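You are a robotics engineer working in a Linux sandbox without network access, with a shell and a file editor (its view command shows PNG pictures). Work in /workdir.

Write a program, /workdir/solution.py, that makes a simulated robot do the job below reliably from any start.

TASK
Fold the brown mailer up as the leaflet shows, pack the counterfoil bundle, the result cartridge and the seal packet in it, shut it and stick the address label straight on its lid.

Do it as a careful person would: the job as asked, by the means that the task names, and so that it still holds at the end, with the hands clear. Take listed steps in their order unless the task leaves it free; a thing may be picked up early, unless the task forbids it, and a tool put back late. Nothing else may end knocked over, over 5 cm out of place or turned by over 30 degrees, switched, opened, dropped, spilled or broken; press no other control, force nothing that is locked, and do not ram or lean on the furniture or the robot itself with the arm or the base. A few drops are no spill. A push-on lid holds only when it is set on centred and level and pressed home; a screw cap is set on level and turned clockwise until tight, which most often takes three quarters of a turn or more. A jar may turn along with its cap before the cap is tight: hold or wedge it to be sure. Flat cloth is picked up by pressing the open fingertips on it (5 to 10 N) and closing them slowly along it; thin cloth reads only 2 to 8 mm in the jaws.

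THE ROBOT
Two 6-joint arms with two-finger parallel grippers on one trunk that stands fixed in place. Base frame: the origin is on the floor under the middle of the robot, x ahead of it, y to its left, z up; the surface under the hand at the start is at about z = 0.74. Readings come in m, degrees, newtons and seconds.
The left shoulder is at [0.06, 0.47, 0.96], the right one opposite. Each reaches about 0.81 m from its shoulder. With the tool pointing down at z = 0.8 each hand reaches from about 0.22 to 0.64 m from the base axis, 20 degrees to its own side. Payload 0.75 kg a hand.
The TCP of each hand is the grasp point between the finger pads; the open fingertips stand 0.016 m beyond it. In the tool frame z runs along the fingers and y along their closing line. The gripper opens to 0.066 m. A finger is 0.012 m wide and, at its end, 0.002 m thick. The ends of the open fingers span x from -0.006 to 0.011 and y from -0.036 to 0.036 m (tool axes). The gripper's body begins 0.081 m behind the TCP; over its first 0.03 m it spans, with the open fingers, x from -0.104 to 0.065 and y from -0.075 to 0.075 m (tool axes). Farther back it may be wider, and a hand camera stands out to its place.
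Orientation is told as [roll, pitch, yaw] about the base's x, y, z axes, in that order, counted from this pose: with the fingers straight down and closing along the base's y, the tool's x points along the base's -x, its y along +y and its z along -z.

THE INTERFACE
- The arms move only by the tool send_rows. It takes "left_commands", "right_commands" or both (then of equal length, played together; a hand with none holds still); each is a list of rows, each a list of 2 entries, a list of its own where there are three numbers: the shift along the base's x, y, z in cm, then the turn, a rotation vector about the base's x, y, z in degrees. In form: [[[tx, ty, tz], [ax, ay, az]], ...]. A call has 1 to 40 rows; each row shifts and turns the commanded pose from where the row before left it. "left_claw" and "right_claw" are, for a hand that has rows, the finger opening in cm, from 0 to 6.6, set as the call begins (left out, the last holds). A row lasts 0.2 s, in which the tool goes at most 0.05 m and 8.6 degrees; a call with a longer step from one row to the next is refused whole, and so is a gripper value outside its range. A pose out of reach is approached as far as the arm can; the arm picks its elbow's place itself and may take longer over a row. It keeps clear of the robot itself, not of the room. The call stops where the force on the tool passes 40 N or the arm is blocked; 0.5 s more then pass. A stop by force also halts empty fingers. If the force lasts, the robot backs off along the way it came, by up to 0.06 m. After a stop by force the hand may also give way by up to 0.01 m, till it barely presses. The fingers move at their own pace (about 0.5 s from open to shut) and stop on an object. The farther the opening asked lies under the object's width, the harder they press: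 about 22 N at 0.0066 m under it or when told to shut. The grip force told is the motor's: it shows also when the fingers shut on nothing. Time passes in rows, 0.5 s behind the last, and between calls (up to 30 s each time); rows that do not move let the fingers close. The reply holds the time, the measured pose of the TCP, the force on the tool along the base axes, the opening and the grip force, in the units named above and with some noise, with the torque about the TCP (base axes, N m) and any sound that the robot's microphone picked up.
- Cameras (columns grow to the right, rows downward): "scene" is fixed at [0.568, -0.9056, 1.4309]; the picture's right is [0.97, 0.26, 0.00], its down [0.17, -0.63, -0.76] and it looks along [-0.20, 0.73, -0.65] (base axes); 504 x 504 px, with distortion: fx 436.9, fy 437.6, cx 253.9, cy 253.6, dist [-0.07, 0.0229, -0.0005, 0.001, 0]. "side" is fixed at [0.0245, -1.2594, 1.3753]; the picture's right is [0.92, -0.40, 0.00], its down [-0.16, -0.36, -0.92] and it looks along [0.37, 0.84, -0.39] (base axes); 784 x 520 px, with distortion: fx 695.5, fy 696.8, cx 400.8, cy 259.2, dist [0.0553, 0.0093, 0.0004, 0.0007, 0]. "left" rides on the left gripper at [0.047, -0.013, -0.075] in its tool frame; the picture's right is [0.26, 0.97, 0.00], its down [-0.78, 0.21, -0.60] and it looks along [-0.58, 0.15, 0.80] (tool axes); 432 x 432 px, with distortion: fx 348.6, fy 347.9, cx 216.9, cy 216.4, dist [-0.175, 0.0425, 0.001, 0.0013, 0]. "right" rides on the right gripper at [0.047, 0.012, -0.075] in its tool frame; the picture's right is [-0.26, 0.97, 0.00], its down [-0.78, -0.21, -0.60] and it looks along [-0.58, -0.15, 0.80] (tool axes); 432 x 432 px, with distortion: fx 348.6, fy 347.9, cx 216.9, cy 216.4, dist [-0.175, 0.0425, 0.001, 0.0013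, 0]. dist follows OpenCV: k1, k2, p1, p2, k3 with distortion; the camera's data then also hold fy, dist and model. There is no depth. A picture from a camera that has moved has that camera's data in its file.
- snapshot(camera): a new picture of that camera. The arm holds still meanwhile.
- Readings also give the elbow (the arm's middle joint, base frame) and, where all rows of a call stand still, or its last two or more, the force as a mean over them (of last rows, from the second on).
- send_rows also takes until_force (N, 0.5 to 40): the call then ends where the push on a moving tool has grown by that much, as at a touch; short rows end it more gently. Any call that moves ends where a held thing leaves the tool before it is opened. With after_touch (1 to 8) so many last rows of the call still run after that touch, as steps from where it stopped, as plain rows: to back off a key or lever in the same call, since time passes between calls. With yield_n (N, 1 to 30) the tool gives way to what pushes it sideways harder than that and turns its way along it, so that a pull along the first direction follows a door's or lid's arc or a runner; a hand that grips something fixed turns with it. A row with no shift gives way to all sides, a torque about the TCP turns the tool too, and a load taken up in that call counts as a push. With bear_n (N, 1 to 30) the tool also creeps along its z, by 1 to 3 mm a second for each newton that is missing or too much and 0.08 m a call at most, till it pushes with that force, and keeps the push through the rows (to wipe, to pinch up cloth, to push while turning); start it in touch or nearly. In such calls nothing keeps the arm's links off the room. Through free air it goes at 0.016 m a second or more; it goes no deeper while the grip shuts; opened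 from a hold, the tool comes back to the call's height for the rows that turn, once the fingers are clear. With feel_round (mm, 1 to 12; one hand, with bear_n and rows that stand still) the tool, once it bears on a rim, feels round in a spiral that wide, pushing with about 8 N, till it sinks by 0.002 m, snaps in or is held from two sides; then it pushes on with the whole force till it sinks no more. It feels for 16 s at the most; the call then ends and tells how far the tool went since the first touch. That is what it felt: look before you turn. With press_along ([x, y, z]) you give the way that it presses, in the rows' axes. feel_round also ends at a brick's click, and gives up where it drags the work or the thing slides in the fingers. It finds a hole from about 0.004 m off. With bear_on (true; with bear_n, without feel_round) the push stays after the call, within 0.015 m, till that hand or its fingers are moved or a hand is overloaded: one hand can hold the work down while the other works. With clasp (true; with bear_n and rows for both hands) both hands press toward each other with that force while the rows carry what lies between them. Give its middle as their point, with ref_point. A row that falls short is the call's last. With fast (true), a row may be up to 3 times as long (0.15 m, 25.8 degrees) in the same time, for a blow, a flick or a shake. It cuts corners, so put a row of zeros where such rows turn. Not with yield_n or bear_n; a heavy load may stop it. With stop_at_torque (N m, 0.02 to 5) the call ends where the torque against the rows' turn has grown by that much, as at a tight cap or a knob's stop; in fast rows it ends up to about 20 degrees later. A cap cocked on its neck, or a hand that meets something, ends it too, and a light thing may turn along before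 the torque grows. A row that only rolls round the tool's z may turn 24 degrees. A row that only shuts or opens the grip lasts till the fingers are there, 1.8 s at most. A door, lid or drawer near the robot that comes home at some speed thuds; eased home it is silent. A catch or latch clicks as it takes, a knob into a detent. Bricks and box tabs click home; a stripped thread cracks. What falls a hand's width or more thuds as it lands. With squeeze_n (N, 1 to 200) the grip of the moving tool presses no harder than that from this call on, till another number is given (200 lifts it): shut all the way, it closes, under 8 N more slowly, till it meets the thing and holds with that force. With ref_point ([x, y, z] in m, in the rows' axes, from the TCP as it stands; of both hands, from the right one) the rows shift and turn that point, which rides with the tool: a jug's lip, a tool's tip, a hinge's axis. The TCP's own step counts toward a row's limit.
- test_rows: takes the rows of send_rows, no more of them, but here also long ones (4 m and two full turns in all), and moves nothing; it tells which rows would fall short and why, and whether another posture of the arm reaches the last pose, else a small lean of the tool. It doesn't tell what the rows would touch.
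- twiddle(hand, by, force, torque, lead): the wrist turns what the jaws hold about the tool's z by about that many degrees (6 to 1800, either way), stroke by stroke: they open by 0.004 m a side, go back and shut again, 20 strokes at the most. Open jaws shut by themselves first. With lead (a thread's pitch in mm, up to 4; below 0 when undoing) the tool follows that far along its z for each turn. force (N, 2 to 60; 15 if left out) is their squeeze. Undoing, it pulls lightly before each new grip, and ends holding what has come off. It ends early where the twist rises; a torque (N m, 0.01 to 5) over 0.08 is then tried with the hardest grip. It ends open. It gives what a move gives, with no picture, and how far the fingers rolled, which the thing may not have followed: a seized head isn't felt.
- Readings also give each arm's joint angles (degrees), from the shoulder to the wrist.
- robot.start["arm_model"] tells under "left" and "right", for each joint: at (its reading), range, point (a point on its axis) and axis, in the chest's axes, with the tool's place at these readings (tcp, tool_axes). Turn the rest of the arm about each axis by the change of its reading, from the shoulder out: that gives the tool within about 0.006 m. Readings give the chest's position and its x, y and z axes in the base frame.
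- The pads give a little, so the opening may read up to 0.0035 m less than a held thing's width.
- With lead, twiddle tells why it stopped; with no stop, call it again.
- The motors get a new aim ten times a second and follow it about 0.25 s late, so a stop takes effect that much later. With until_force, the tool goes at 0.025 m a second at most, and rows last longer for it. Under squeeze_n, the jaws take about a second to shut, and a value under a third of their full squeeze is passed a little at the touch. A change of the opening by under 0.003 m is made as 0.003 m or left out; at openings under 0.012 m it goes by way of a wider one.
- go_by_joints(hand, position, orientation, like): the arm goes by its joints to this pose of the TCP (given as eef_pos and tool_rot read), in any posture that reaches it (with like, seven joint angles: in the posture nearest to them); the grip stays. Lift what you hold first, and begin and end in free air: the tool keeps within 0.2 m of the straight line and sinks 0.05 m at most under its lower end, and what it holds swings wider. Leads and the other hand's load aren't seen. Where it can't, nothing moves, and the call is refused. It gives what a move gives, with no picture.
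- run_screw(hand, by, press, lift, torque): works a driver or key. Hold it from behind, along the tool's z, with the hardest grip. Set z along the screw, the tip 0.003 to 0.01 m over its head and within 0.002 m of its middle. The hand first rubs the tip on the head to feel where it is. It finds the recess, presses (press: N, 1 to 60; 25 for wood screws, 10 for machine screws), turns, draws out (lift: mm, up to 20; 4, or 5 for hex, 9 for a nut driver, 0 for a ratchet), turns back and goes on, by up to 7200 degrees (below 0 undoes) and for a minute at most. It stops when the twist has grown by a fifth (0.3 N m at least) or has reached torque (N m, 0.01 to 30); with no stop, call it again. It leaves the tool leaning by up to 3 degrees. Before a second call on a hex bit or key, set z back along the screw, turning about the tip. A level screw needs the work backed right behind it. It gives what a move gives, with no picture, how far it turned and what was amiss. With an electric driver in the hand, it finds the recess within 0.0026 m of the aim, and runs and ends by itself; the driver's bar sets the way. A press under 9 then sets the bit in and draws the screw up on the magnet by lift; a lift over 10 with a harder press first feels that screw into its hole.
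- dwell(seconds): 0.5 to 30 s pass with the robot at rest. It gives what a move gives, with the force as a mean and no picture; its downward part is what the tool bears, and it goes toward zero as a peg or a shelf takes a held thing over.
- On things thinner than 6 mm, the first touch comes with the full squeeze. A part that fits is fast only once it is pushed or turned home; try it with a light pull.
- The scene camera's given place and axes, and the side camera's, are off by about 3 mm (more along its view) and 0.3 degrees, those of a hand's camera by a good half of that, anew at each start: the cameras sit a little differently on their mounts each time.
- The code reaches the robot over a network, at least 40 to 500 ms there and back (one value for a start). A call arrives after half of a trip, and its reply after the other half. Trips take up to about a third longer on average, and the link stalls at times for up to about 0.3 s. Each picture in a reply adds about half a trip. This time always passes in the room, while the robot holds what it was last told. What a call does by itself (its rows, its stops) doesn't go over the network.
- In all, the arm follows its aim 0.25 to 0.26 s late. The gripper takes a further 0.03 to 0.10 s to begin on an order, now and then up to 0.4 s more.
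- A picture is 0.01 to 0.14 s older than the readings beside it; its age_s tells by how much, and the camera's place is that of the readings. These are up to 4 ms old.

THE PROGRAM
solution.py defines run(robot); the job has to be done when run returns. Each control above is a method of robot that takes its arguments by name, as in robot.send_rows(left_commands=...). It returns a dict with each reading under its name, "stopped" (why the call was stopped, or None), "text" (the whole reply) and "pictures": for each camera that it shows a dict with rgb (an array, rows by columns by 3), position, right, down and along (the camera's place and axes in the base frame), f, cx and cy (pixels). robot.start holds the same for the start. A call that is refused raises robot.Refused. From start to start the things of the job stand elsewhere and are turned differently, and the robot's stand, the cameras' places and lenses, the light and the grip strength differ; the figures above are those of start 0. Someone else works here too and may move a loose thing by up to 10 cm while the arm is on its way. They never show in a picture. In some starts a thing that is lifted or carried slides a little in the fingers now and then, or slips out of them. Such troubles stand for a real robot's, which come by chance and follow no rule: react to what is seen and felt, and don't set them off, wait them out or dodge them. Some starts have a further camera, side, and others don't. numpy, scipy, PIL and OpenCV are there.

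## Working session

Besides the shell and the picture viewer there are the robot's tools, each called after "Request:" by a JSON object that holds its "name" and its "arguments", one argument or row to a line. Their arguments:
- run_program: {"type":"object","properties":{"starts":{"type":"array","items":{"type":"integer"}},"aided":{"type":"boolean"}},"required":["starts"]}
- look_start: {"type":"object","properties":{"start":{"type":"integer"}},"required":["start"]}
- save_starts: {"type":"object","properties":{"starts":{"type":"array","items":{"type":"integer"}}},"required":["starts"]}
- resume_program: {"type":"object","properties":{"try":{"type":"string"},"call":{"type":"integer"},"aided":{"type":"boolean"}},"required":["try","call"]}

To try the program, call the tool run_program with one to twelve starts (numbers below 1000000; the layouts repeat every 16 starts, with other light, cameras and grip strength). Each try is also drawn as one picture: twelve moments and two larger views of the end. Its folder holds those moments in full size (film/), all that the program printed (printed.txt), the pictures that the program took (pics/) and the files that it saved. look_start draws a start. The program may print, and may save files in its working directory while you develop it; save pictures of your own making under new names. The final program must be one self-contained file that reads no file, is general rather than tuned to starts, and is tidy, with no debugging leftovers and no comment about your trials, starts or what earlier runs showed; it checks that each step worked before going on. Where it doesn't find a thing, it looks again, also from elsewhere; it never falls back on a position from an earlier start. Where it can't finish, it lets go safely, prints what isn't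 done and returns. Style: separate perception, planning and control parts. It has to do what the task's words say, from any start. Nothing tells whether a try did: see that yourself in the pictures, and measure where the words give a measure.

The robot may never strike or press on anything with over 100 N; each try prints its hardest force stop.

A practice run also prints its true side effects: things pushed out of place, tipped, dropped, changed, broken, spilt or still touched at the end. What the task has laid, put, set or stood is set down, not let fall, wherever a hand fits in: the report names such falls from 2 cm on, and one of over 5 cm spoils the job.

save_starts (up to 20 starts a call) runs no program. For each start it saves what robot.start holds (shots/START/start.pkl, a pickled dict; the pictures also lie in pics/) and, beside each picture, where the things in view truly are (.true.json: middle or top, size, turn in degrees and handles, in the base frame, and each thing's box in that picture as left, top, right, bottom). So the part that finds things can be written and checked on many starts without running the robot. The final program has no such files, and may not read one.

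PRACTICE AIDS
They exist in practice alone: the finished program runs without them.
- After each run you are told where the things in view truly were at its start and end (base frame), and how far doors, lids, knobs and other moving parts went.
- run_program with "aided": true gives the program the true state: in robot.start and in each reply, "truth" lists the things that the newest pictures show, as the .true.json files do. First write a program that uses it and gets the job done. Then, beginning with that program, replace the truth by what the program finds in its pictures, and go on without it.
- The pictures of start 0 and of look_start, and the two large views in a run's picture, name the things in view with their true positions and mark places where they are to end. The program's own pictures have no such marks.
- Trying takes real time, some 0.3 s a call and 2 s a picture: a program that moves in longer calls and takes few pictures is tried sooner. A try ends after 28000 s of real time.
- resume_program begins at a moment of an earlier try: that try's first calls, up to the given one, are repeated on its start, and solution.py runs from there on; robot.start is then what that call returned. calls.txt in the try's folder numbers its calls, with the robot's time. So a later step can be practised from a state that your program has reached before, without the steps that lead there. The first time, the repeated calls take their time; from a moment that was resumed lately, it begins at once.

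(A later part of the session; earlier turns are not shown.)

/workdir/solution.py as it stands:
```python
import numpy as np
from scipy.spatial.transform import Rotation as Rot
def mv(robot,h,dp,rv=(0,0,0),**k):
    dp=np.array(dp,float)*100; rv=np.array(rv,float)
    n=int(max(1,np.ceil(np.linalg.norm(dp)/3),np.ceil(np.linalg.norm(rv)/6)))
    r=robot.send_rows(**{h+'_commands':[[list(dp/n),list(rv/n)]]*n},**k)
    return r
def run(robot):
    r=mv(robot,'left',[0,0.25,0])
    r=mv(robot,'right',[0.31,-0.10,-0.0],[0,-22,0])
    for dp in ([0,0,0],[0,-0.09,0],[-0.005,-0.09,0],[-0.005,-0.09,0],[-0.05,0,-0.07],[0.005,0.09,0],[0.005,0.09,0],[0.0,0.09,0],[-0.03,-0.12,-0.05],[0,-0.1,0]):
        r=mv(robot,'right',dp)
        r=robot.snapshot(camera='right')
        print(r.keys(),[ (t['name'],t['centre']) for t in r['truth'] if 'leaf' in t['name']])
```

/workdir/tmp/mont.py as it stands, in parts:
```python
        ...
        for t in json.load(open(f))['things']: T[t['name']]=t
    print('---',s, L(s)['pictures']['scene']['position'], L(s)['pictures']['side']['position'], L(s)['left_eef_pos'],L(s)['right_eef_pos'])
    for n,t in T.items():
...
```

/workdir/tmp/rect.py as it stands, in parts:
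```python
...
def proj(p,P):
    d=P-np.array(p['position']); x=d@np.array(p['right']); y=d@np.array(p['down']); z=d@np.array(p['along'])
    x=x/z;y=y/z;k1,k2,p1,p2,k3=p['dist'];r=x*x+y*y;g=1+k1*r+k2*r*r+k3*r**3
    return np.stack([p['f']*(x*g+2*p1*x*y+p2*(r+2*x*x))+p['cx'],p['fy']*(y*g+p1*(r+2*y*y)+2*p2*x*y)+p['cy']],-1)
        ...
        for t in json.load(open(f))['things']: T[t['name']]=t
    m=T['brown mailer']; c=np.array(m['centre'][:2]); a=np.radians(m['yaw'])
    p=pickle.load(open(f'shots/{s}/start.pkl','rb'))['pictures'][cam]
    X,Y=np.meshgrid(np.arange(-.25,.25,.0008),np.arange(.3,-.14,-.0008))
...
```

View /workdir/tmp/a.png

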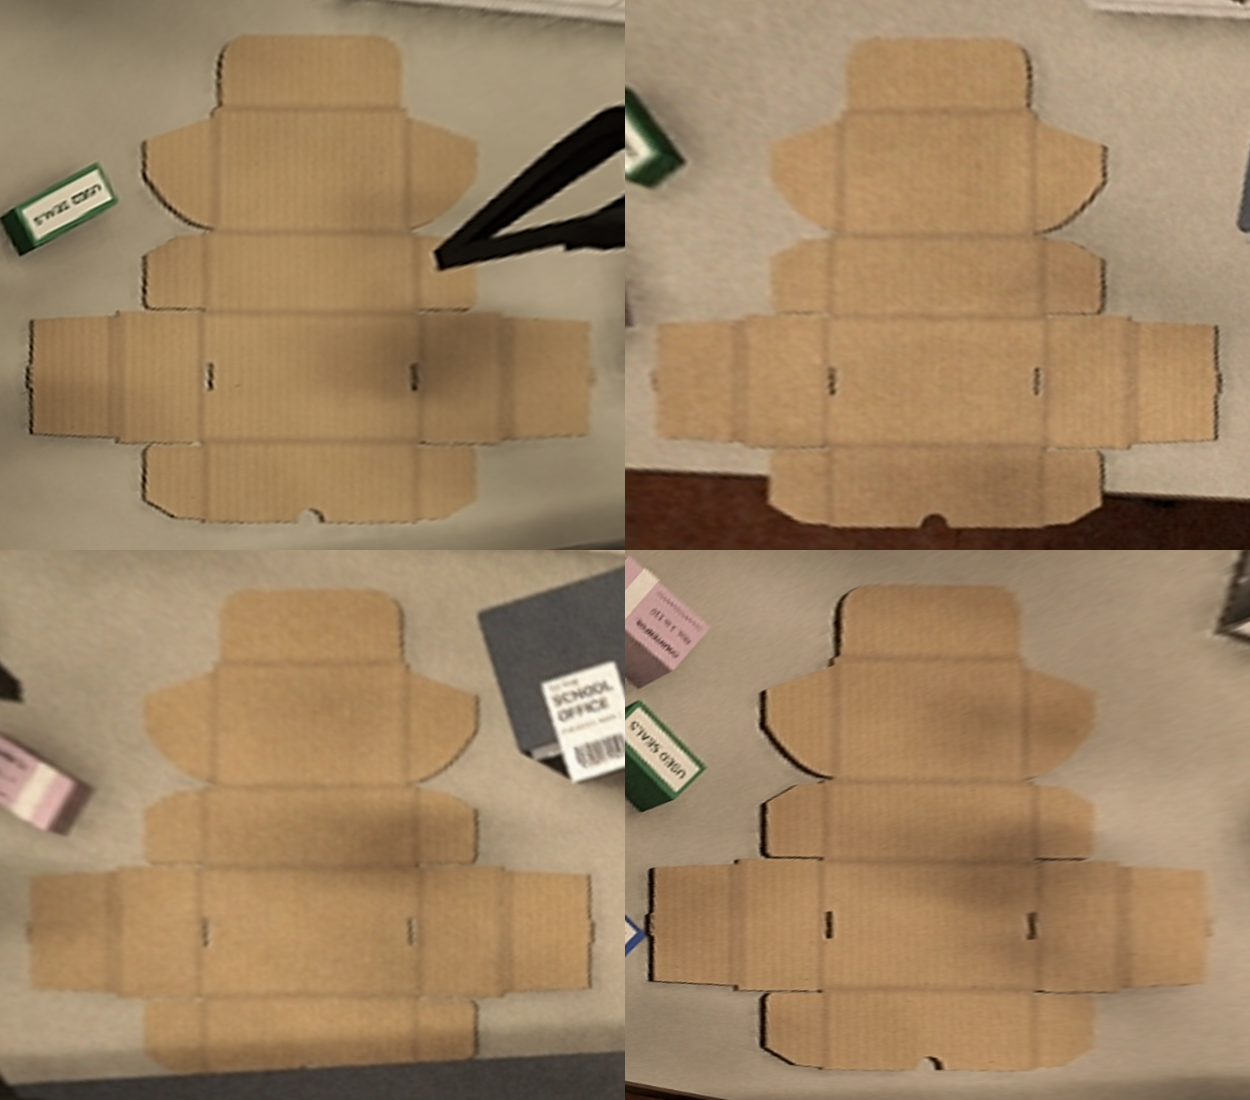

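View /workdir/tmp/b.png

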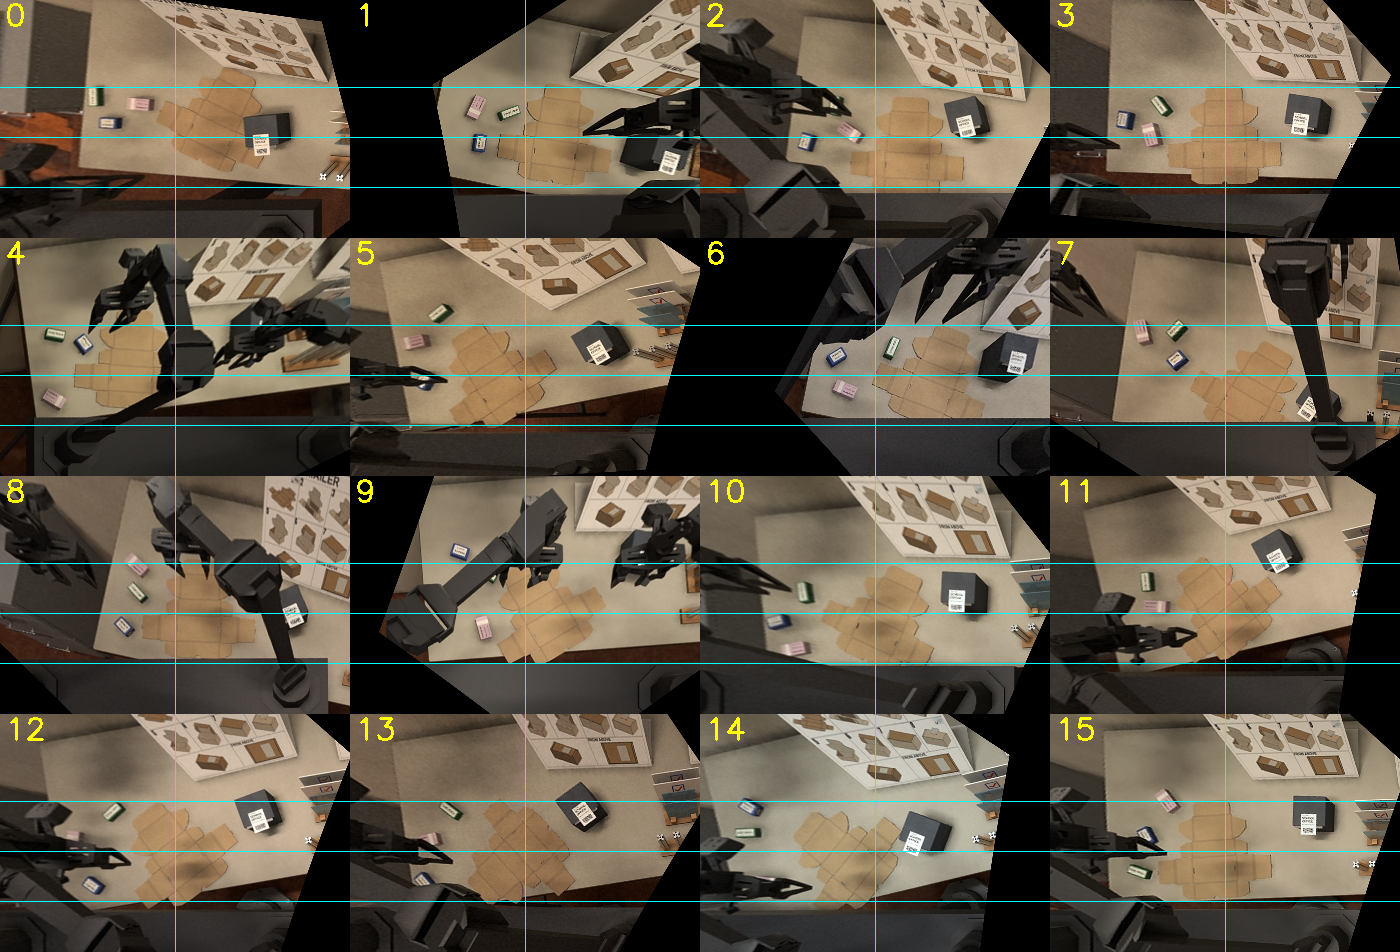

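```bash
mkdir -p /workdir/dev; cd /workdir; cat > dev/base.py <<'E'
import numpy as np, cv2, pickle
from scipy.spatial.transform import Rotation as Rot
np.set_printoptions(precision=4, suppress=True, linewidth=200)
R0 = np.diag([-1., 1., -1.])
SIDE = {'left': 1, 'right': -1}
def vec(*a): return np.array(a, float)
def unit(v):
    v = np.asarray(v, float); return v / np.linalg.norm(v)
def rot(axis, deg): return Rot.from_rotvec(unit(axis) * np.radians(deg)).as_matrix()
def rx(d): return rot((1, 0, 0), d)
def ry(d): return rot((0, 1, 0), d)
def rz(d): return rot((0, 0, 1), d)
def rv(R): return np.degrees(Rot.from_matrix(R).as_rotvec())
def from_rv(v): return Rot.from_rotvec(np.radians(v)).as_matrix()
def rpy(a): return Rot.from_euler('xyz', a, degrees=True).as_matrix() @ R0
def tool(z, y=None, x=None):
    z = unit(z)
    if y is not None:
        y = unit(y - z * np.dot(y, z)); x = np.cross(y, z)
    else:
        x = unit(x - z * np.dot(x, z)); y = np.cross(z, x)
    return np.column_stack([x, y, z])
UP = np.hypot(.05955, .3); UA = np.degrees(np.arctan2(.05955, .3)); FORE = .3; HANDL = .1997
def fk(h, q, full=False):
    """q: six readings (deg)"""
    s = -SIDE[h]
    p = vec(.06, .47 * SIDE[h], .96); R = rz(s * q[0]); P = [p]; A = [vec(0, 0, s), R[:, 1]]; P.append(p)
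    R = R @ ry(q[1]); p = p + R @ vec(.05955, 0, .3); P.append(p); A.append(R[:, 1])
    R = R @ ry(q[2] - 90); p = p + R @ vec(.3, 0, 0); P.append(p); A.append(s * R[:, 0])
    R = R @ rx(s * q[3]); P.append(p); A.append(R[:, 1])
    R = R @ ry(q[4]); P.append(p); A.append(s * R[:, 0])
    R = R @ rx(s * q[5]); p = p + R @ vec(HANDL, 0, 0)
    R = R @ ry(90)
    return (p, R, np.array(P), np.array(A)) if full else (p, R)
def ik(h, p, R):
    s = -SIDE[h]
    w = p - R[:, 2] * HANDL - vec(.06, .47 * SIDE[h], .96)
    a = np.degrees(np.arctan2(w[1], w[0])); r = np.hypot(w[0], w[1]); d = np.linalg.norm(w)
    if d > UP + FORE: return None
    g = np.degrees(np.arccos((UP**2 + d * d - FORE**2) / (2 * UP * d))); e = np.degrees(np.arccos((UP**2 + FORE**2 - d * d) / (2 * UP * FORE)))
    q1 = np.degrees(np.arctan2(r, w[2])) - g - UA; q2 = 180 - e + UA
    M = (rz(a) @ ry(q1 + q2 - 90)).T @ R @ ry(-90)
    q4 = np.degrees(np.arccos(np.clip(M[0, 0], -1, 1))); q3 = np.degrees(np.arctan2(M[1, 0], -M[2, 0])); q5 = np.degrees(np.arctan2(M[0, 1], M[0, 2]))
    return vec(s * a, q1, q2, s * q3, q4, s * q5)
def proj_cam(p, d):
    x = d[..., 0] / d[..., 2]; y = d[..., 1] / d[..., 2]; k1, k2, p1, p2, k3 = p['dist']; r = x * x + y * y; g = 1 + k1 * r + k2 * r * r + k3 * r**3
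    return np.stack([p['f'] * (x * g + 2 * p1 * x * y + p2 * (r + 2 * x * x)) + p['cx'], p['fy'] * (y * g + p1 * (r + 2 * y * y) + 2 * p2 * x * y) + p['cy']], -1)
def cam_pose(p): return np.array(p['position'], float), np.column_stack([p['right'], p['down'], p['along']])
def proj(p, P):
    c, R = cam_pose(p); return proj_cam(p, (P - c) @ R)

LOG = []
def log(*a):
    with open('log.txt', 'a') as f: print(*a, file=f)
class Rig:
    def __init__(s, robot):
        s.robot = robot; s.r = robot.start; s.n = 0; s.shots = []; s.truth = {}
        s.cmd = {h: s.read(h) for h in SIDE}; s.note(s.r)
    def note(s, r):
        for t in r.get('truth', []): s.truth[t['name'].replace('brown mailer ', '')] = t
        s.fresh = {t['name'].replace('brown mailer ', '') for t in r.get('truth', [])}
    def read(s, h): return np.array(s.r[h + '_eef_pos']), rpy(s.r[h + '_tool_rot'])
    def q(s, h): return np.delete(s.r[h + '_joint angles'], 2)
    def F(s, h): return np.array(s.r[h + '_contact_force'])
    def go(s, left=None, right=None, step=.03, turn=7., claws={}, hold=0, **k):
        paths = {h: (v if isinstance(v, list) else [v]) for h, v in (('left', left), ('right', right)) if v is not None}
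        rows = {h: [] for h in paths}; cur = dict(s.cmd)
        for i in range(max(len(v) for v in paths.values())):
            seg = {}
            for h, v in paths.items():
                p, R = v[min(i, len(v) - 1)]; seg[h] = (p - cur[h][0], rv(R @ cur[h][1].T)); cur[h] = (p, R)
            n = int(max(1, *[np.ceil(max(np.linalg.norm(a) / step, np.linalg.norm(b) / turn)) for a, b in seg.values()]))
            for h, (a, b) in seg.items(): rows[h] += [[(a * 100 / n).tolist(), (b / n).tolist()]] * n
        for h in rows: rows[h] += [[[0, 0, 0], [0, 0, 0]]] * hold
        for i in range(0, len(next(iter(rows.values()))), 40):
            a = {h + '_commands': v[i:i + 40] for h, v in rows.items()}
            a.update({h + '_claw': v * 100 for h, v in claws.items()})
            s.r = s.robot.send_rows(**a, **k); s.n += 1; s.note(s.r)
            if s.r['stopped']:
                log('STOP', s.n, s.r['stopped'])
                for h in paths: s.cmd[h] = s.read(h)
                return False
        s.cmd = cur
        return True
    def settle(s, n=3, tol=.0015, **goal):
        for i in range(n):
            e = {h: g[0] - s.read(h)[0] for h, g in goal.items()}
            if max(np.linalg.norm(v) for v in e.values()) < tol: break
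            s.go(**{h: (s.cmd[h][0] + .8 * e[h], s.cmd[h][1]) for h in goal})
    def snap(s, cam, tag=''):
        r = s.robot.snapshot(camera=cam); s.n += 1; s.note(r); p = dict(r['pictures'][cam])
        p.update(cam=cam, tag=tag, n=s.n, r={k: v for k, v in s.r.items() if k not in ('pictures', 'truth', 'arm_model')}, truth=dict(s.truth), fresh=s.fresh)
        s.shots.append(p); pickle.dump(p, open('shot%03d.pkl' % s.n, 'wb'))
        return p
    def state(s, tag, hands=('left', 'right')):
        o = '%d %s t=%.0f' % (s.n, tag, s.r['time'])
        for h in hands:
            p, R = s.read(h)
            o += ' | %s p=%s e=%s F=%s w=%.1f' % (h[0], np.round(p * 1000).astype(int), np.round((p - s.cmd[h][0]) * 1000).astype(int), np.round(s.F(h)).astype(int), s.r[h + '_grip_width'] * 1000)
        log(o)
    def angles(s):
        m = s.truth.get('brown mailer', {})
        log('    ', m.get('centre'), m.get('yaw'), m.get('tilt'), ' '.join('%s=%.0f' % (''.join(w[0] for w in n.split()), t['now']) for n, t in sorted(s.truth.items()) if 'now' in t and n in s.fresh))
E
python3 - <<'E'
import sys; sys.path.insert(0,'/workdir/dev')
from base import *
for s in range(3):
    d=pickle.load(open(f'/workdir/shots/{s}/start.pkl','rb'))
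    for h in SIDE:
        q=np.delete(d[h+'_joint angles'],2); p,R=fk(h,q); Rr=rpy(d[h+'_tool_rot'])
        c,C=cam_pose(d['pictures'][h])
        print(p-d[h+'_eef_pos'],rv(R@Rr.T),ik(h,p,R)-q, Rr.T@(c-d[h+'_eef_pos']), rv(Rr.T@C), d['pictures'][h]['f'])
p,R=fk('right',[33.6, 29.1, 61.0, -13.8, 70.4, 35.2]); print(p,rv(R@rpy([-0.5, -23.8, 0.9]).T))
E
cat > dev/e1.py <<'E'
def run(robot):
    g=Rig(robot); rng=np.random.default_rng(0)
    home={h:(vec(.30,.42*SIDE[h],1.0),rz(-40*SIDE[h])@R0) for h in SIDE}
    m=np.array(g.truth['brown mailer']['centre'])
    for h in SIDE:
        g.go(**home); sd=SIDE[h]
        if h=='left': g.snap('scene'); g.snap('side')
        for i in range(14):
            yaw=-sd*rng.uniform(0,110); pit=rng.uniform(-15,20); rol=rng.uniform(-20,20)
            R=rz(yaw)@ry(pit)@rx(rol)@R0
            look=R@vec(-.58,.15*sd,.8); tgt=m+vec(rng.uniform(0,.1),rng.uniform(-.06,.06),0)
            ht=rng.uniform(.17,.3)
            c=tgt-look*ht/-look[2]; p=c-R@vec(.047,-.013*sd,-.075)
            if ik(h,p,R) is None or p[0]<.22: continue
            g.go(**{h:(p,R)}); g.state('view',[h]); log(g.q(h)-ik(h,p,R)); g.snap(h,'cal')
    g.go(**home)
    # look at the other hand's fingers
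    RL=rz(-90)@ry(-30)@R0; look=RL@vec(-.58,.15,.8)
    pr=vec(.38,-.08,.84)
    pl=pr+vec(0,0,.05)-look*.26-RL@vec(.047,-.013,-.075)
    for yaw,w in ((0,.066),(0,0.),(90,0.),(90,.066),(180,.066)):
        g.go(left=(pl,RL),right=(pr,rz(yaw+14)@R0),claws={'right':w},hold=3); g.snap('left','finger'); g.snap('right','finger')
E
cat > mk.sh <<'E'
#!/bin/bash
cd /workdir; f=""; for a in "$@"; do f="$f dev/$a.py"; done; cat $f > solution.py; python3 -m py_compile solution.py
E
chmod +x mk.sh; ./mk.sh base e1
```

```text
[ 0.0002 -0.0002  0.0005] [-0.08    0.0059  0.0034] [ 0. -0.  0.  0.  0.  0.] [ 0.0466 -0.0127 -0.0757] [-31.0719 -23.9071  72.4473] 348.6
[0.0004 0.     0.0001] [ 0.0385  0.0502 -0.0048] [ 0.  0. -0. -0.  0.  0.] [ 0.0469  0.0117 -0.0759] [-25.64   -33.2829 100.8487] 348.6
[-0.0005  0.     -0.    ] [-0.0241  0.064  -0.0987] [ 0.  0. -0.  0.  0.  0.] [ 0.0468 -0.0124 -0.0755] [-31.1499 -23.9835  72.4531] 348.6
[-0.0001  0.0003  0.0003] [0.026  0.0935 0.0962] [ 0.  0. -0.  0.  0.  0.] [ 0.0471  0.0119 -0.0758] [-25.6439 -33.2701 100.764 ] 348.6
[-0.0003  0.0003  0.0004] [-0.0061  0.1088  0.0043] [ 0.  0. -0.  0.  0. -0.] [ 0.0467 -0.0125 -0.0758] [-31.1816 -23.9613  72.5138] 348.6
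[-0.     -0.      0.0003] [-0.0044 -0.0481  0.1014] [ 0. -0.  0. -0. -0.  0.] [ 0.0475  0.0118 -0.0756] [-25.7021 -33.3705 100.838 ] 348.6
[ 0.5551 -0.1949  1.0098] [-0.0064  0.0745  0.0106]
```

Request:
{"name": "run_program", "arguments": {
  "starts": [3],
  "aided": true
}}

```text
start 3: the program ran to its end; ended at 87 s after 72 calls; force stops 0; side effects: none; picture: runs/005_start3/film.png
truly, at the start (base frame, m): brown mailer middle [0.337, -0.001, 0.741], turned -89.0 degrees; counterfoil bundle middle [0.413, 0.277, 0.748], turned 15.0 degrees; brown mailer inside top [0.341, -0.001, 0.743], turned -89.0 degrees; result cartridge middle [0.472, 0.382, 0.748], turned -10.0 degrees; seal packet middle [0.528, 0.241, 0.748], turned 38.0 degrees; address label middle [0.43, -0.353, 0.815], turned -99.0 degrees; brown mailer left inner wall middle [0.334, 0.191, 0.741], turned to -0.0 degrees (shut 90.0, open 0.0); brown mailer right front ear middle [0.255, -0.11, 0.741], turned to -0.0 degrees (shut 90.0, open 0.0); brown mailer front wall middle [0.253, -0.002, 0.741], turned to -0.0 degrees (shut 90.0, open 0.0); brown mailer right outer wall middle [0.338, -0.122, 0.741], turned to -0.0 degrees (shut 90.0, open 0.0); brown mailer left wall top middle [0.335, 0.156, 0.741], turned to -0.0 degrees (shut 90.0, open 0.0); brown mailer right wall top middle [0.338, -0.158, 0.741], turned to -0.0 degrees (shut 90.0, open 0.0); brown mailer right inner wall middle [0.339, -0.193, 0.741], turned to -0.0 degrees (shut 90.0, open 0.0); brown mailer right back ear middle [0.42, -0.108, 0.741], turned to 0.0 degrees (shut 90.0, open 0.0); brown mailer left outer wall middle [0.335, 0.12, 0.741], turned to -0.0 degrees (shut 90.0, open 0.0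); brown mailer left back ear middle [0.418, 0.107, 0.741], turned to 0.0 degrees (shut 90.0, open 0.0)
truly, at the end (base frame, m): brown mailer middle [0.337, -0.001, 0.741], turned -89.0 degrees; counterfoil bundle middle [0.413, 0.277, 0.748], turned 15.0 degrees; brown mailer inside top [0.341, -0.001, 0.743], turned -89.0 degrees; result cartridge middle [0.472, 0.382, 0.748], turned -10.0 degrees; seal packet middle [0.528, 0.241, 0.748], turned 38.0 degrees; address label middle [0.43, -0.353, 0.815], turned -99.0 degrees; brown mailer right back ear middle [0.42, -0.108, 0.741], turned to 0.0 degrees (shut 90.0, open 0.0); brown mailer right outer wall middle [0.338, -0.122, 0.741], turned to -0.0 degrees (shut 90.0, open 0.0); brown mailer right wall top middle [0.338, -0.158, 0.741], turned to -0.0 degrees (shut 90.0, open 0.0); brown mailer back wall middle [0.421, 0.0, 0.741], turned to -0.0 degrees (shut 90.0, open 0.0); brown mailer right inner wall middle [0.339, -0.193, 0.741], turned to -0.0 degrees (shut 90.0, open 0.0); brown mailer right lid wing middle [0.504, -0.1, 0.741], turned to 0.0 degrees (shut 90.0, open 0.0); brown mailer right front ear middle [0.255, -0.11, 0.741], turned to -0.0 degrees (shut 90.0, open 0.0); brown mailer lid middle [0.503, 0.001, 0.741], turned to -0.0 degrees (shut 90.0, open 0.0); brown mailer front wall middle [0.253, -0.002, 0.741], turned to -0.0 degrees (shut 90.0, open 0.0); brown mailer left outer wall middle [0.335, 0.12, 0.741], turned to -0.0 degrees (shut 90.0, open 0.0)
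truly, parts that move: brown mailer left inner wall turns from 90 (shut) to 0 (open) degrees: -0 at the start, -0 to -0 on the way, -0 at the end; brown mailer right front ear turns from 90 (shut) to 0 (open) degrees: -0 at the start, -0 to -0 on the way, -0 at the end; brown mailer front wall turns from 90 (shut) to 0 (open) degrees: -0 at the start, -0 to -0 on the way, -0 at the end; brown mailer right outer wall turns from 90 (shut) to 0 (open) degrees: -0 at the start, -0 to -0 on the way, -0 at the end; brown mailer left wall top turns from 90 (shut) to 0 (open) degrees: -0 at the start, -0 to -0 on the way, -0 at the end; brown mailer right wall top turns from 90 (shut) to 0 (open) degrees: -0 at the start, -0 to -0 on the way, -0 at the end; brown mailer right inner wall turns from 90 (shut) to 0 (open) degrees: -0 at the start, -0 to -0 on the way, -0 at the end; brown mailer right back ear turns from 90 (shut) to 0 (open) degrees: 0 at the start, 0 to 0 on the way, 0 at the end
```

```bash
cd /workdir; ls runs/005_start3 | head -8; head -30 runs/005_start3/log.txt; cat > dev/view.py <<'E'
import sys,glob,pickle,cv2,numpy as np
def shots(run):
    d=glob.glob('/workdir/runs/%03d_*'%int(run))[0]
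    return [pickle.load(open(f,'rb')) for f in sorted(glob.glob(d+'/shot*.pkl'))]
def bright(im):
    im=im[:,:,::-1].astype(np.float32)/255
    return np.ascontiguousarray((np.clip(im*1.15,0,1)**.7*255).astype(np.uint8))
def tile(ims,n,out='/workdir/tmp/a.png',size=None):
    if size: ims=[cv2.resize(i,size,interpolation=cv2.INTER_AREA if i.shape[1]>size[0] else cv2.INTER_CUBIC) for i in ims]
    while len(ims)%n: ims.append(ims[0]*0)
    cv2.imwrite(out,np.vstack([np.hstack(ims[i:i+n]) for i in range(0,len(ims),n)]))
E
python3 - <<'E'
import sys; sys.path.insert(0,'/workdir/dev')
from view import *
S=shots(5)
F=[bright(s['rgb'][::-1,::-1]) for s in S if s['tag']=='finger']
tile(F[0::2]+[F[3]],3)
tile([bright(s['rgb'][::-1,::-1]) for s in S if s['tag']=='cal'][::2],4,'/workdir/tmp/b.png',(300,300))
E
```

```text
calls.txt
film
film.png
log.txt
pics
printed.txt
shot002.pkl
shot003.pkl
4 view t=5 | l p=[297 239 961] e=[-3  4  2] F=[-3  3 -2] w=66.0
[-0.5929 -0.6316  0.5225  0.4727  0.9388 -0.1775]
6 view t=8 | l p=[391  78 829] e=[-3  4 -1] F=[-5  7  0] w=66.0
[-0.276  -0.6932  1.5237  0.8786 -0.2687 -0.3356]
8 view t=10 | l p=[287 282 923] e=[-1  0  1] F=[ 3 -3  0] w=66.0
[-0.6245  0.4676 -0.6441  1.1733  1.4692 -1.5141]
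10 view t=13 | l p=[246 121 922] e=[-2  6  1] F=[-3  4  0] w=66.0
[-0.266  -1.1842  1.3338 -0.0525 -0.1355 -0.0334]
12 view t=15 | l p=[262 138 934] e=[0 0 3] F=[0 0 2] w=66.0
[-0.4593 -0.611   0.0706  1.0254 -0.2649 -0.5417]
14 view t=17 | l p=[389 114 875] e=[-2  4 -1] F=[-5  5  0] w=66.0
[-0.313  -0.3937  1.1458  0.3526 -0.0962  0.0123]
16 view t=19 | l p=[283  23 874] e=[-4  1 -1] F=[-4  9  1] w=66.0
[ 0.1395 -0.8277  1.5066  0.8213 -0.8205 -0.5848]
18 view t=21 | l p=[343  95 909] e=[ -1   0 -10] F=[ 6 -7  0] w=66.0
[-0.0315  1.4088 -0.2978  0.1996  0.3929  0.3572]
20 view t=23 | l p=[306  22 836] e=[-1  4 -2] F=[-5 10  0] w=66.0
[ 0.0967 -1.2031  2.7875 -0.6433 -1.6012 -0.1589]
22 view t=25 | l p=[305  27 839] e=[ -3   5 -12] F=[ 4 -7 -1] w=66.0
[-0.0187  0.9043  0.8003  0.1378 -0.4631  0.2345]
24 view t=27 | l p=[273 121 924] e=[-2 -1 -6] F=[ 5 -5  0] w=66.0
[ 0.1975  0.5506  0.4726  0.2982 -0.7063  0.0286]
26 view t=29 | l p=[275  29 944] e=[ 0  4 -1] F=[-4  7 -1] w=66.0
[-0.0676 -0.9991  1.9123 -0.2046 -1.0748 -0.1188]
28 view t=31 | l p=[304  46 954] e=[0 1 0] F=[-5  9 -2] w=66.0
[-0.3147 -0.5709  1.1938  0.6565 -0.7238  0.2562]
30 view t=33 | l p=[348 170 935] e=[-3 -1 -5] F=[ 4 -5 -1] w=66.0
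[-0.0421  1.2801 -1.0231  1.096   1.6208 -0.5205]
33 view t=39 | r p=[ 359 -112  923] e=[-3 -5  0] F=[-4 -4 -1] w=66.0
[-0.5314 -1.1114  1.8814  0.8638 -0.442  -0.8068]
```

View /workdir/tmp/a.png

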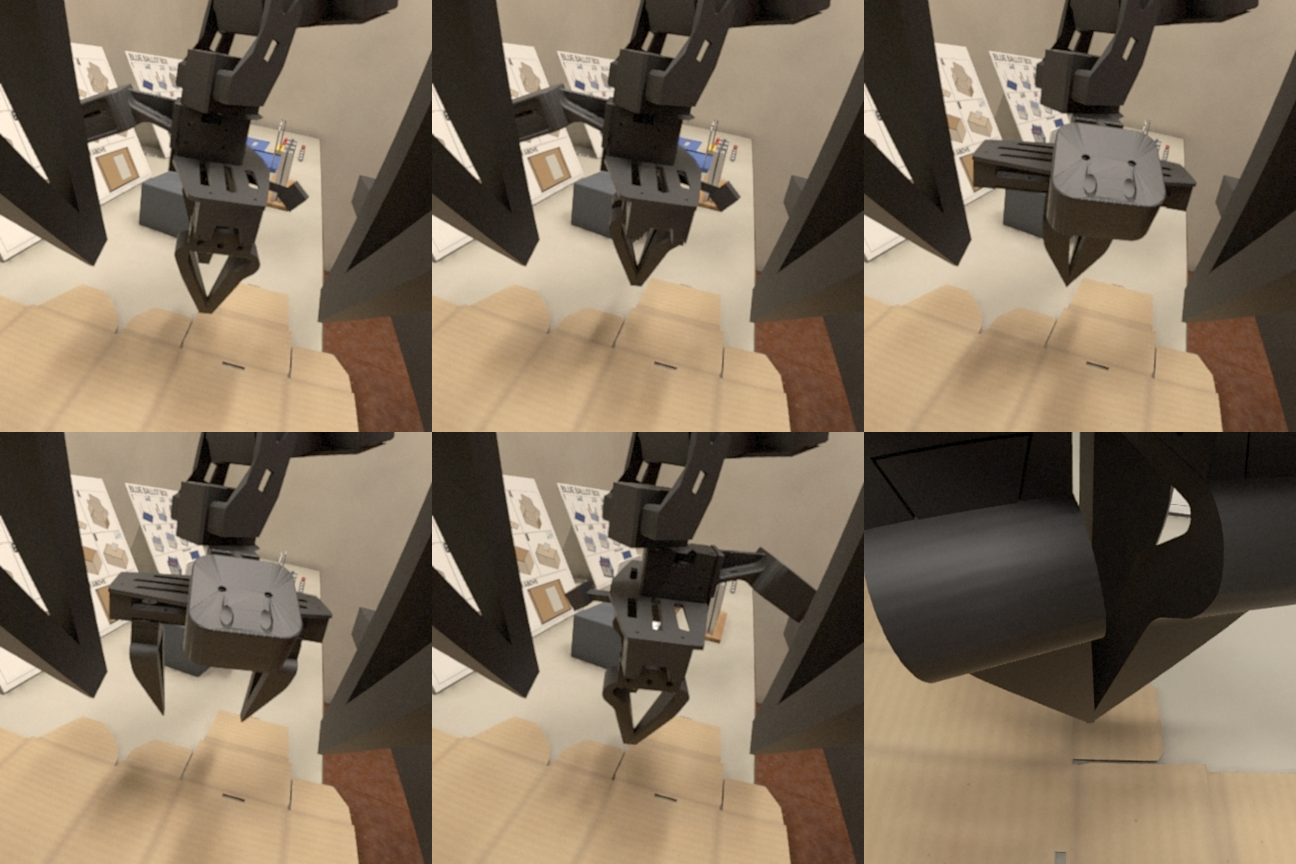

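View /workdir/tmp/b.png

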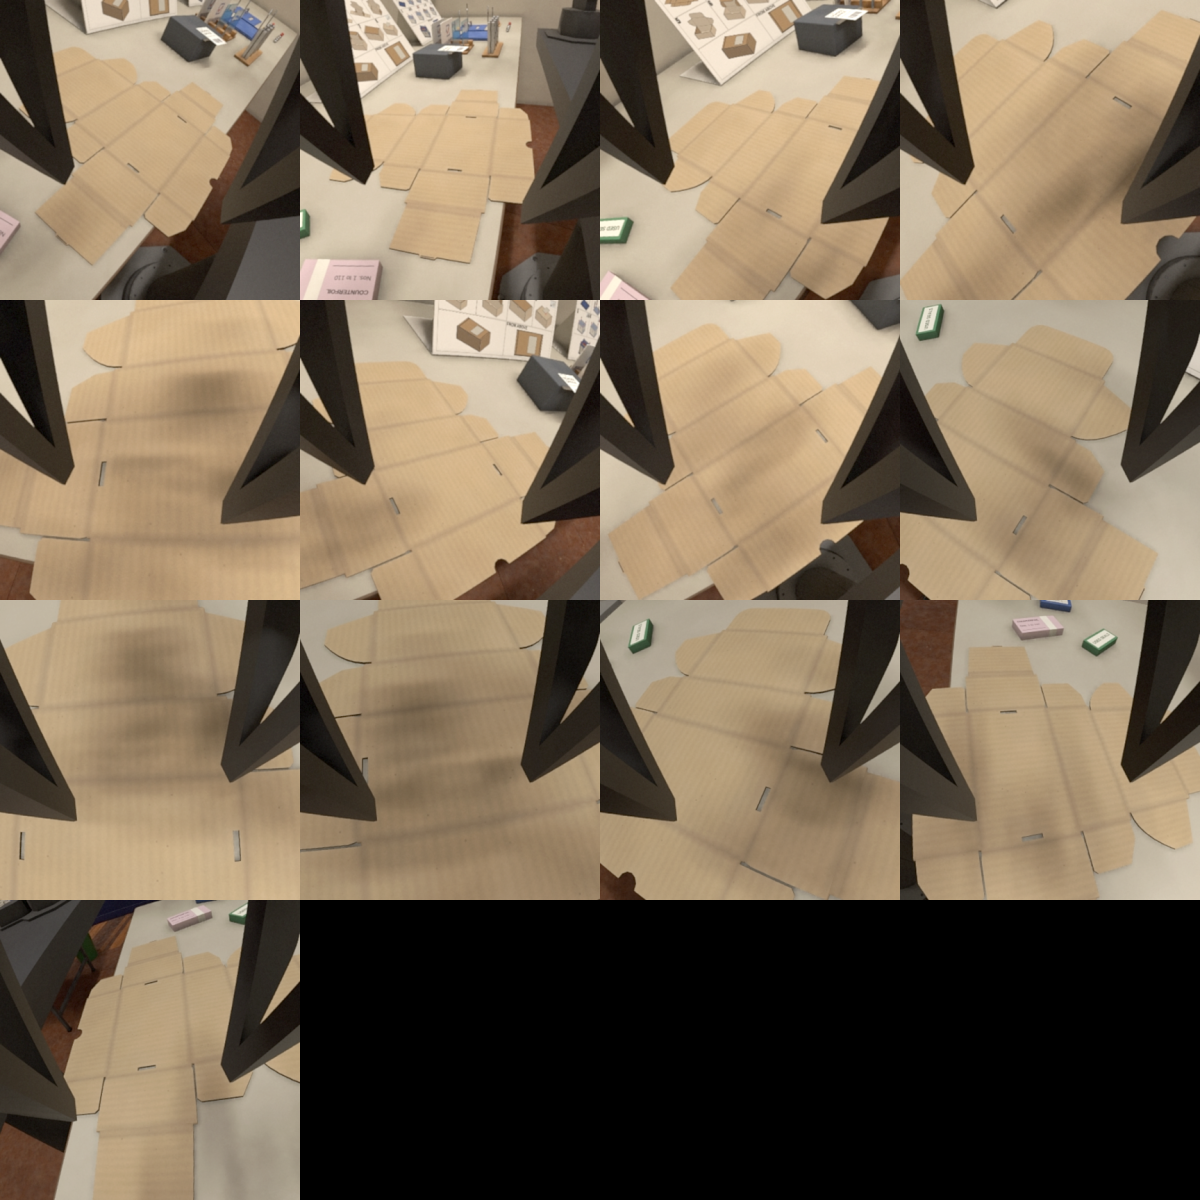

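```bash
cd /workdir; cat > dev/flatfit.py <<'E'
import sys; sys.path.insert(0,'/workdir/dev')
from base import *
from view import *
from scipy.optimize import least_squares
from scipy.ndimage import map_coordinates, gaussian_filter1d
HALF=np.array([(0,274),(55,274),(64,271.5),(70.5,265),(73,256),(73,217),(77,216),(78,207),(133,188),(133,160),(126,148),(117,137),(105,127.5),(92,121),(80,118.5),(85,114),(106,114),(133,97),(133,54),(133,51.5),(155,51.5),(156,48),(223.5,46),(223.5,-46),(156,-48),(155,-51.5),(133,-51.5),(133,-54),(133,-97),(106,-114),(85,-114),(85,-116),(11,-116),(8,-108),(0,-105)])/1000
OUT=np.vstack([HALF,HALF[::-1]*[-1,1]])
def samples(poly,ds=.004):
    P=[];N=[]
    for a,b in zip(poly,np.roll(poly,-1,0)):
        L=np.linalg.norm(b-a)
        if L<.007: continue
        t=(b-a)/L; n=int(L/ds)
        for k in range(n): P.append(a+t*L*(k+.5)/n); N.append([-t[1],t[0]])
    return np.array(P),np.array(N)
def fit(p,M,yaw,z=.743):
    P,N=samples(OUT); Rm=rz(yaw)
    P=np.c_[P,P[:,0]*0]@Rm.T+[M[0],M[1],z]; N=np.c_[N,N[:,0]*0]@Rm.T
    im=cv2.GaussianBlur(p['rgb'].astype(np.float32),(0,0),.8)
    ch=im[...,0]-im[...,2]; lum=im.mean(2)
    c,R=cam_pose(p)
    for W in (36,24,12,6,4):
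        d=(P-c)@R; ok=(d[:,2]>.02)&(np.hypot(d[:,0],d[:,1])<1.05*d[:,2])
        u=proj_cam(p,d); T=np.cross(N,[0,0,1]); t=proj_cam(p,(P+T*1e-4-c)@R)-u; n=np.c_[t[:,1],-t[:,0]]; n/=np.linalg.norm(n,axis=1)[:,None]
        n*=np.sign(((proj_cam(p,(P+N*1e-4-c)@R)-u)*n).sum(1))[:,None]
        H,Wd=lum.shape
        ok&=(u[:,0]>3)&(u[:,0]<Wd-4)&(u[:,1]>3)&(u[:,1]<H-4)
        k=np.arange(-W-4,W+4.01,.5); q=u[ok,None]+n[ok,None]*k[None,:,None]
        v=map_coordinates(ch,[q[...,1],q[...,0]],order=1,mode='nearest'); l=map_coordinates(lum,[q[...,1],q[...,0]],order=1,mode='nearest')
        gr=-gaussian_filter1d(v,1.5,order=1,axis=1)
        gr[np.roll(l,-8,1)<.45*np.roll(l,8,1)]*=.2
        gr[:,:8]=0; gr[:,-8:]=0
        j=gr.argmax(1); i=np.arange(len(j)); g=gr[i,j]; a,b=gr[i,j-1],gr[i,j+1]
        off=k[j]+.25*(a-b)/np.minimum(a+b-2*g,-1e-6); good=g>2.5
        tg=(u[ok]+n[ok]*off[:,None])[good]; nn=n[ok][good]; PP=P[ok][good]
        def res(x): return ((proj_cam(p,(PP-c-x[:3]*.001)@(from_rv(x[3:])@R))-tg)*nn).sum(1)
        r=least_squares(res,np.zeros(6),loss='cauchy',f_scale=W/8)
        c=c+r.x[:3]*.001; R=from_rv(r.x[3:])@R
    J=r.jac; sd=np.sqrt(np.diag(np.linalg.inv(J.T@J)))
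    return c,R,np.median(abs(r.fun)),good.sum(),sd
if __name__=='__main__':
    S=[s for s in shots(5) if s['tag']=='cal']; m=S[0]['truth']['brown mailer']
    X,Y=np.meshgrid(np.arange(0,.235,.00025),np.arange(.28,-.12,-.00025)); acc=[];D=[]
    for s in S:
        c,R,e,n,sd=fit(s,m['centre'],m['yaw']); c0,C0=cam_pose(s); h=s['cam']
        p0=np.array(s['r'][h+'_eef_pos']); T0=rpy(s['r'][h+'_tool_rot']); dR=R@C0.T; p=c+dR@(p0-c0)
        print(h[0],'%.2f %3d'%(e,n),'dTCP',np.round((p-p0)*1000,1),'dR',np.round(rv(dR),1),'tool',np.round(T0.T@rv(dR),1),'sd %.1f'%sd[:3].max(),np.delete(s['r'][h+'_joint angles'],2).round())
        D.append((h,np.delete(s['r'][h+'_joint angles'],2),p0,T0,p,dR@T0,e,sd))
        if e<.4:
          for sg in (1,-1):
            P=np.stack([X*sg,Y,X*0],-1)@rz(m['yaw']).T+[*m['centre'][:2],.743]; d=(P-c)@R; uv=proj_cam(s,d).astype(np.float32)
            im=cv2.remap(s['rgb'],uv[...,0],uv[...,1],cv2.INTER_CUBIC).astype(np.float32)
            w=(cv2.blur(im.mean(2),(25,25))>75)*(d[...,2]>.05)*(np.hypot(d[...,0],d[...,1])<d[...,2])/np.linalg.norm(d,axis=2)**6
            w=cv2.erode(w,np.ones((21,21)))
            if not acc: acc=[im*0,w*0]
            acc[0]+=im*w[...,None]; acc[1]+=w
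    pickle.dump(D,open('/workdir/tmp/cal5.pkl','wb'))
    im=np.ascontiguousarray((acc[0]/(acc[1][...,None]+1e-9)).astype(np.uint8)[...,::-1])
    for x,y in HALF: cv2.circle(im,(int(x/.00025),int((.28-y)/.00025)),2,(0,0,255),-1)
    cv2.imwrite('/workdir/tmp/a.png',im)
E
python3 dev/flatfit.py
```

```text
l 0.33 241 dTCP [-2.2 -3.1 -2.4] dR [-1.3 -0.6  1.7] tool [-0.2 -1.9 -1.1] sd 1.5 [ 33.   2. 109.  19.  77. -43.]
l 0.43 131 dTCP [-4.9 -4.   0.3] dR [-1.3 -0.1  1.5] tool [ 0.6 -1.2 -1.5] sd 1.2 [ 51.  48.  60.  -4.  82. -15.]
l 0.30 245 dTCP [-1.3 -3.8 -2.4] dR [-1.7 -0.4  1.6] tool [-0.9 -1.5 -1.6] sd 1.2 [ 34. -14. 134.  11.  47. -66.]
l 0.33 190 dTCP [ 0.1  0.1 -0.3] dR [-2.  -0.   1.2] tool [ 1.6 -1.4 -0.8] sd 1.6 [ 53.   8. 109.  21.  57.  10.]
l 0.31 222 dTCP [-2.9 -1.8 -3.3] dR [-2.3  0.1  0.9] tool [ 0.9 -1.6 -1.6] sd 1.6 [ 68.   9. 106. -21.  65.  10.]
l 0.36 152 dTCP [-4.6 -3.2  0.7] dR [-1.2 -0.6  1.8] tool [-0.3 -1.7 -1.4] sd 1.9 [ 42.  36.  73.  14.  79. -37.]
l 0.40 164 dTCP [-4.8 -5.2 -0.5] dR [-1.3  0.2  1.2] tool [ 1.2 -0.7 -1.1] sd 1.2 [ 68.  50.  49. -12. 100.  11.]
l 0.40 166 dTCP [-3.6 -3.6  1.6] dR [-1.4 -0.2  1.6] tool [ 0.4 -1.5 -1.5] sd 2.1 [ 51.  26.  83.   6.  71. -16.]
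l 0.27  79 dTCP [-0.7 -3.3 -2.4] dR [-0.9  0.   1.4] tool [ 1.2  0.1 -1.2] sd 2.3 [60. 54. 47.  3. 96. 49.]
l 0.16 105 dTCP [ -3.3 -10.5  -0.4] dR [-1.  -0.2  2.2] tool [ 0.3 -0.9 -2.3] sd 3.6 [62. 33. 86. -3. 53. 26.]
l 0.32 162 dTCP [-0.6 -3.7 -0.5] dR [-1.6 -0.2  1.5] tool [ 0.8 -1.7 -1.2] sd 1.8 [ 51.   9. 108.  19.  56.  -4.]
l 0.43 172 dTCP [-0.2 -0.   4.3] dR [-1.7  0.9  0.9] tool [ 2.1  0.2 -0.3] sd 1.9 [58. 37. 59. 15. 95. 37.]
l 0.37 204 dTCP [-2.9 -3.1 -0.1] dR [-1.4 -0.   1.1] tool [ 1.2 -1.  -0.8] sd 1.4 [ 58.  44.  45.   4. 109.  11.]
l 0.37 223 dTCP [-4.4 -2.2 -4.2] dR [-2.2 -0.5  1.5] tool [-1.  -1.8 -1.8] sd 1.0 [ 49.  11. 100.  -7.  63. -53.]
r 0.39 191 dTCP [ 1.2 -4.2 -4.7] dR [-2.7 -2.   3. ] tool [ 3.8  0.9 -2.2] sd 1.3 [46. 32. 71. 10. 88.  0.]
r 0.56 223 dTCP [2.2 0.6 1.9] dR [-2.8 -2.8  1.7] tool [ 2.5  2.9 -1.8] sd 1.9 [ 66.  34.  65. -25.  87. -36.]
r 0.11  40 dTCP [-0.1  0.3 -3.3] dR [-3.5 -1.   3. ] tool [ 4.4  0.5 -1.6] sd 2.6 [46. 54. 48. 23. 88. 30.]
r 0.50 223 dTCP [ 4.6 -3.2 -1.7] dR [-2.3 -2.3  2.2] tool [ 3.   2.  -1.6] sd 1.4 [ 62.  32.  68. -14.  93. -27.]
r 0.19  82 dTCP [ 1.1  1.5 -3.1] dR [-3.3 -2.1  2.7] tool [ 3.9 -1.7 -2.2] sd 2.6 [61. 48. 58. 12. 75. 54.]
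r 0.19 103 dTCP [ 4.8 -0.  -7.4] dR [-2.7 -1.5  3.7] tool [ 2.   3.5 -2.6] sd 3.3 [ 52.  50.  56.  14.  88. -33.]
r 0.38 142 dTCP [-0.6 -4.8 -6. ] dR [-2.4 -1.6  4.5] tool [ 3.   1.6 -4.1] sd 1.1 [46. 26. 96. 22. 59. -4.]
r 0.35 230 dTCP [ 4.2 -2.2 -5.9] dR [-2.6 -2.   3.5] tool [ 1.2  2.  -4.2] sd 1.1 [ 52.  -1. 121.  -6.  47. -41.]
r 0.47 186 dTCP [ 3.  -1.6 -1.8] dR [-2.8 -2.4  2.6] tool [ 2.6  2.4 -2.7] sd 1.4 [ 60.  24.  84.  -9.  72. -27.]
r 0.30 112 dTCP [ 0.   0.6 -6.5] dR [-2.9 -2.   2.8] tool [ 1.1  3.5 -2.6] sd 1.7 [ 49.  44.  62.   4.  76. -58.]
r 0.31 164 dTCP [-1.6 -4.4 -5.5] dR [-2.8 -1.4  3. ] tool [ 0.2  3.8 -2.1] sd 0.9 [ 34.  30.  82.  15.  82. -75.]
r 0.43 178 dTCP [ 2.1 -1.7 -3. ] dR [-3.1 -2.   2.5] tool [ 4.1  1.5 -0.9] sd 1.1 [ 51.  40.  56.  11. 104.  -0.]
```

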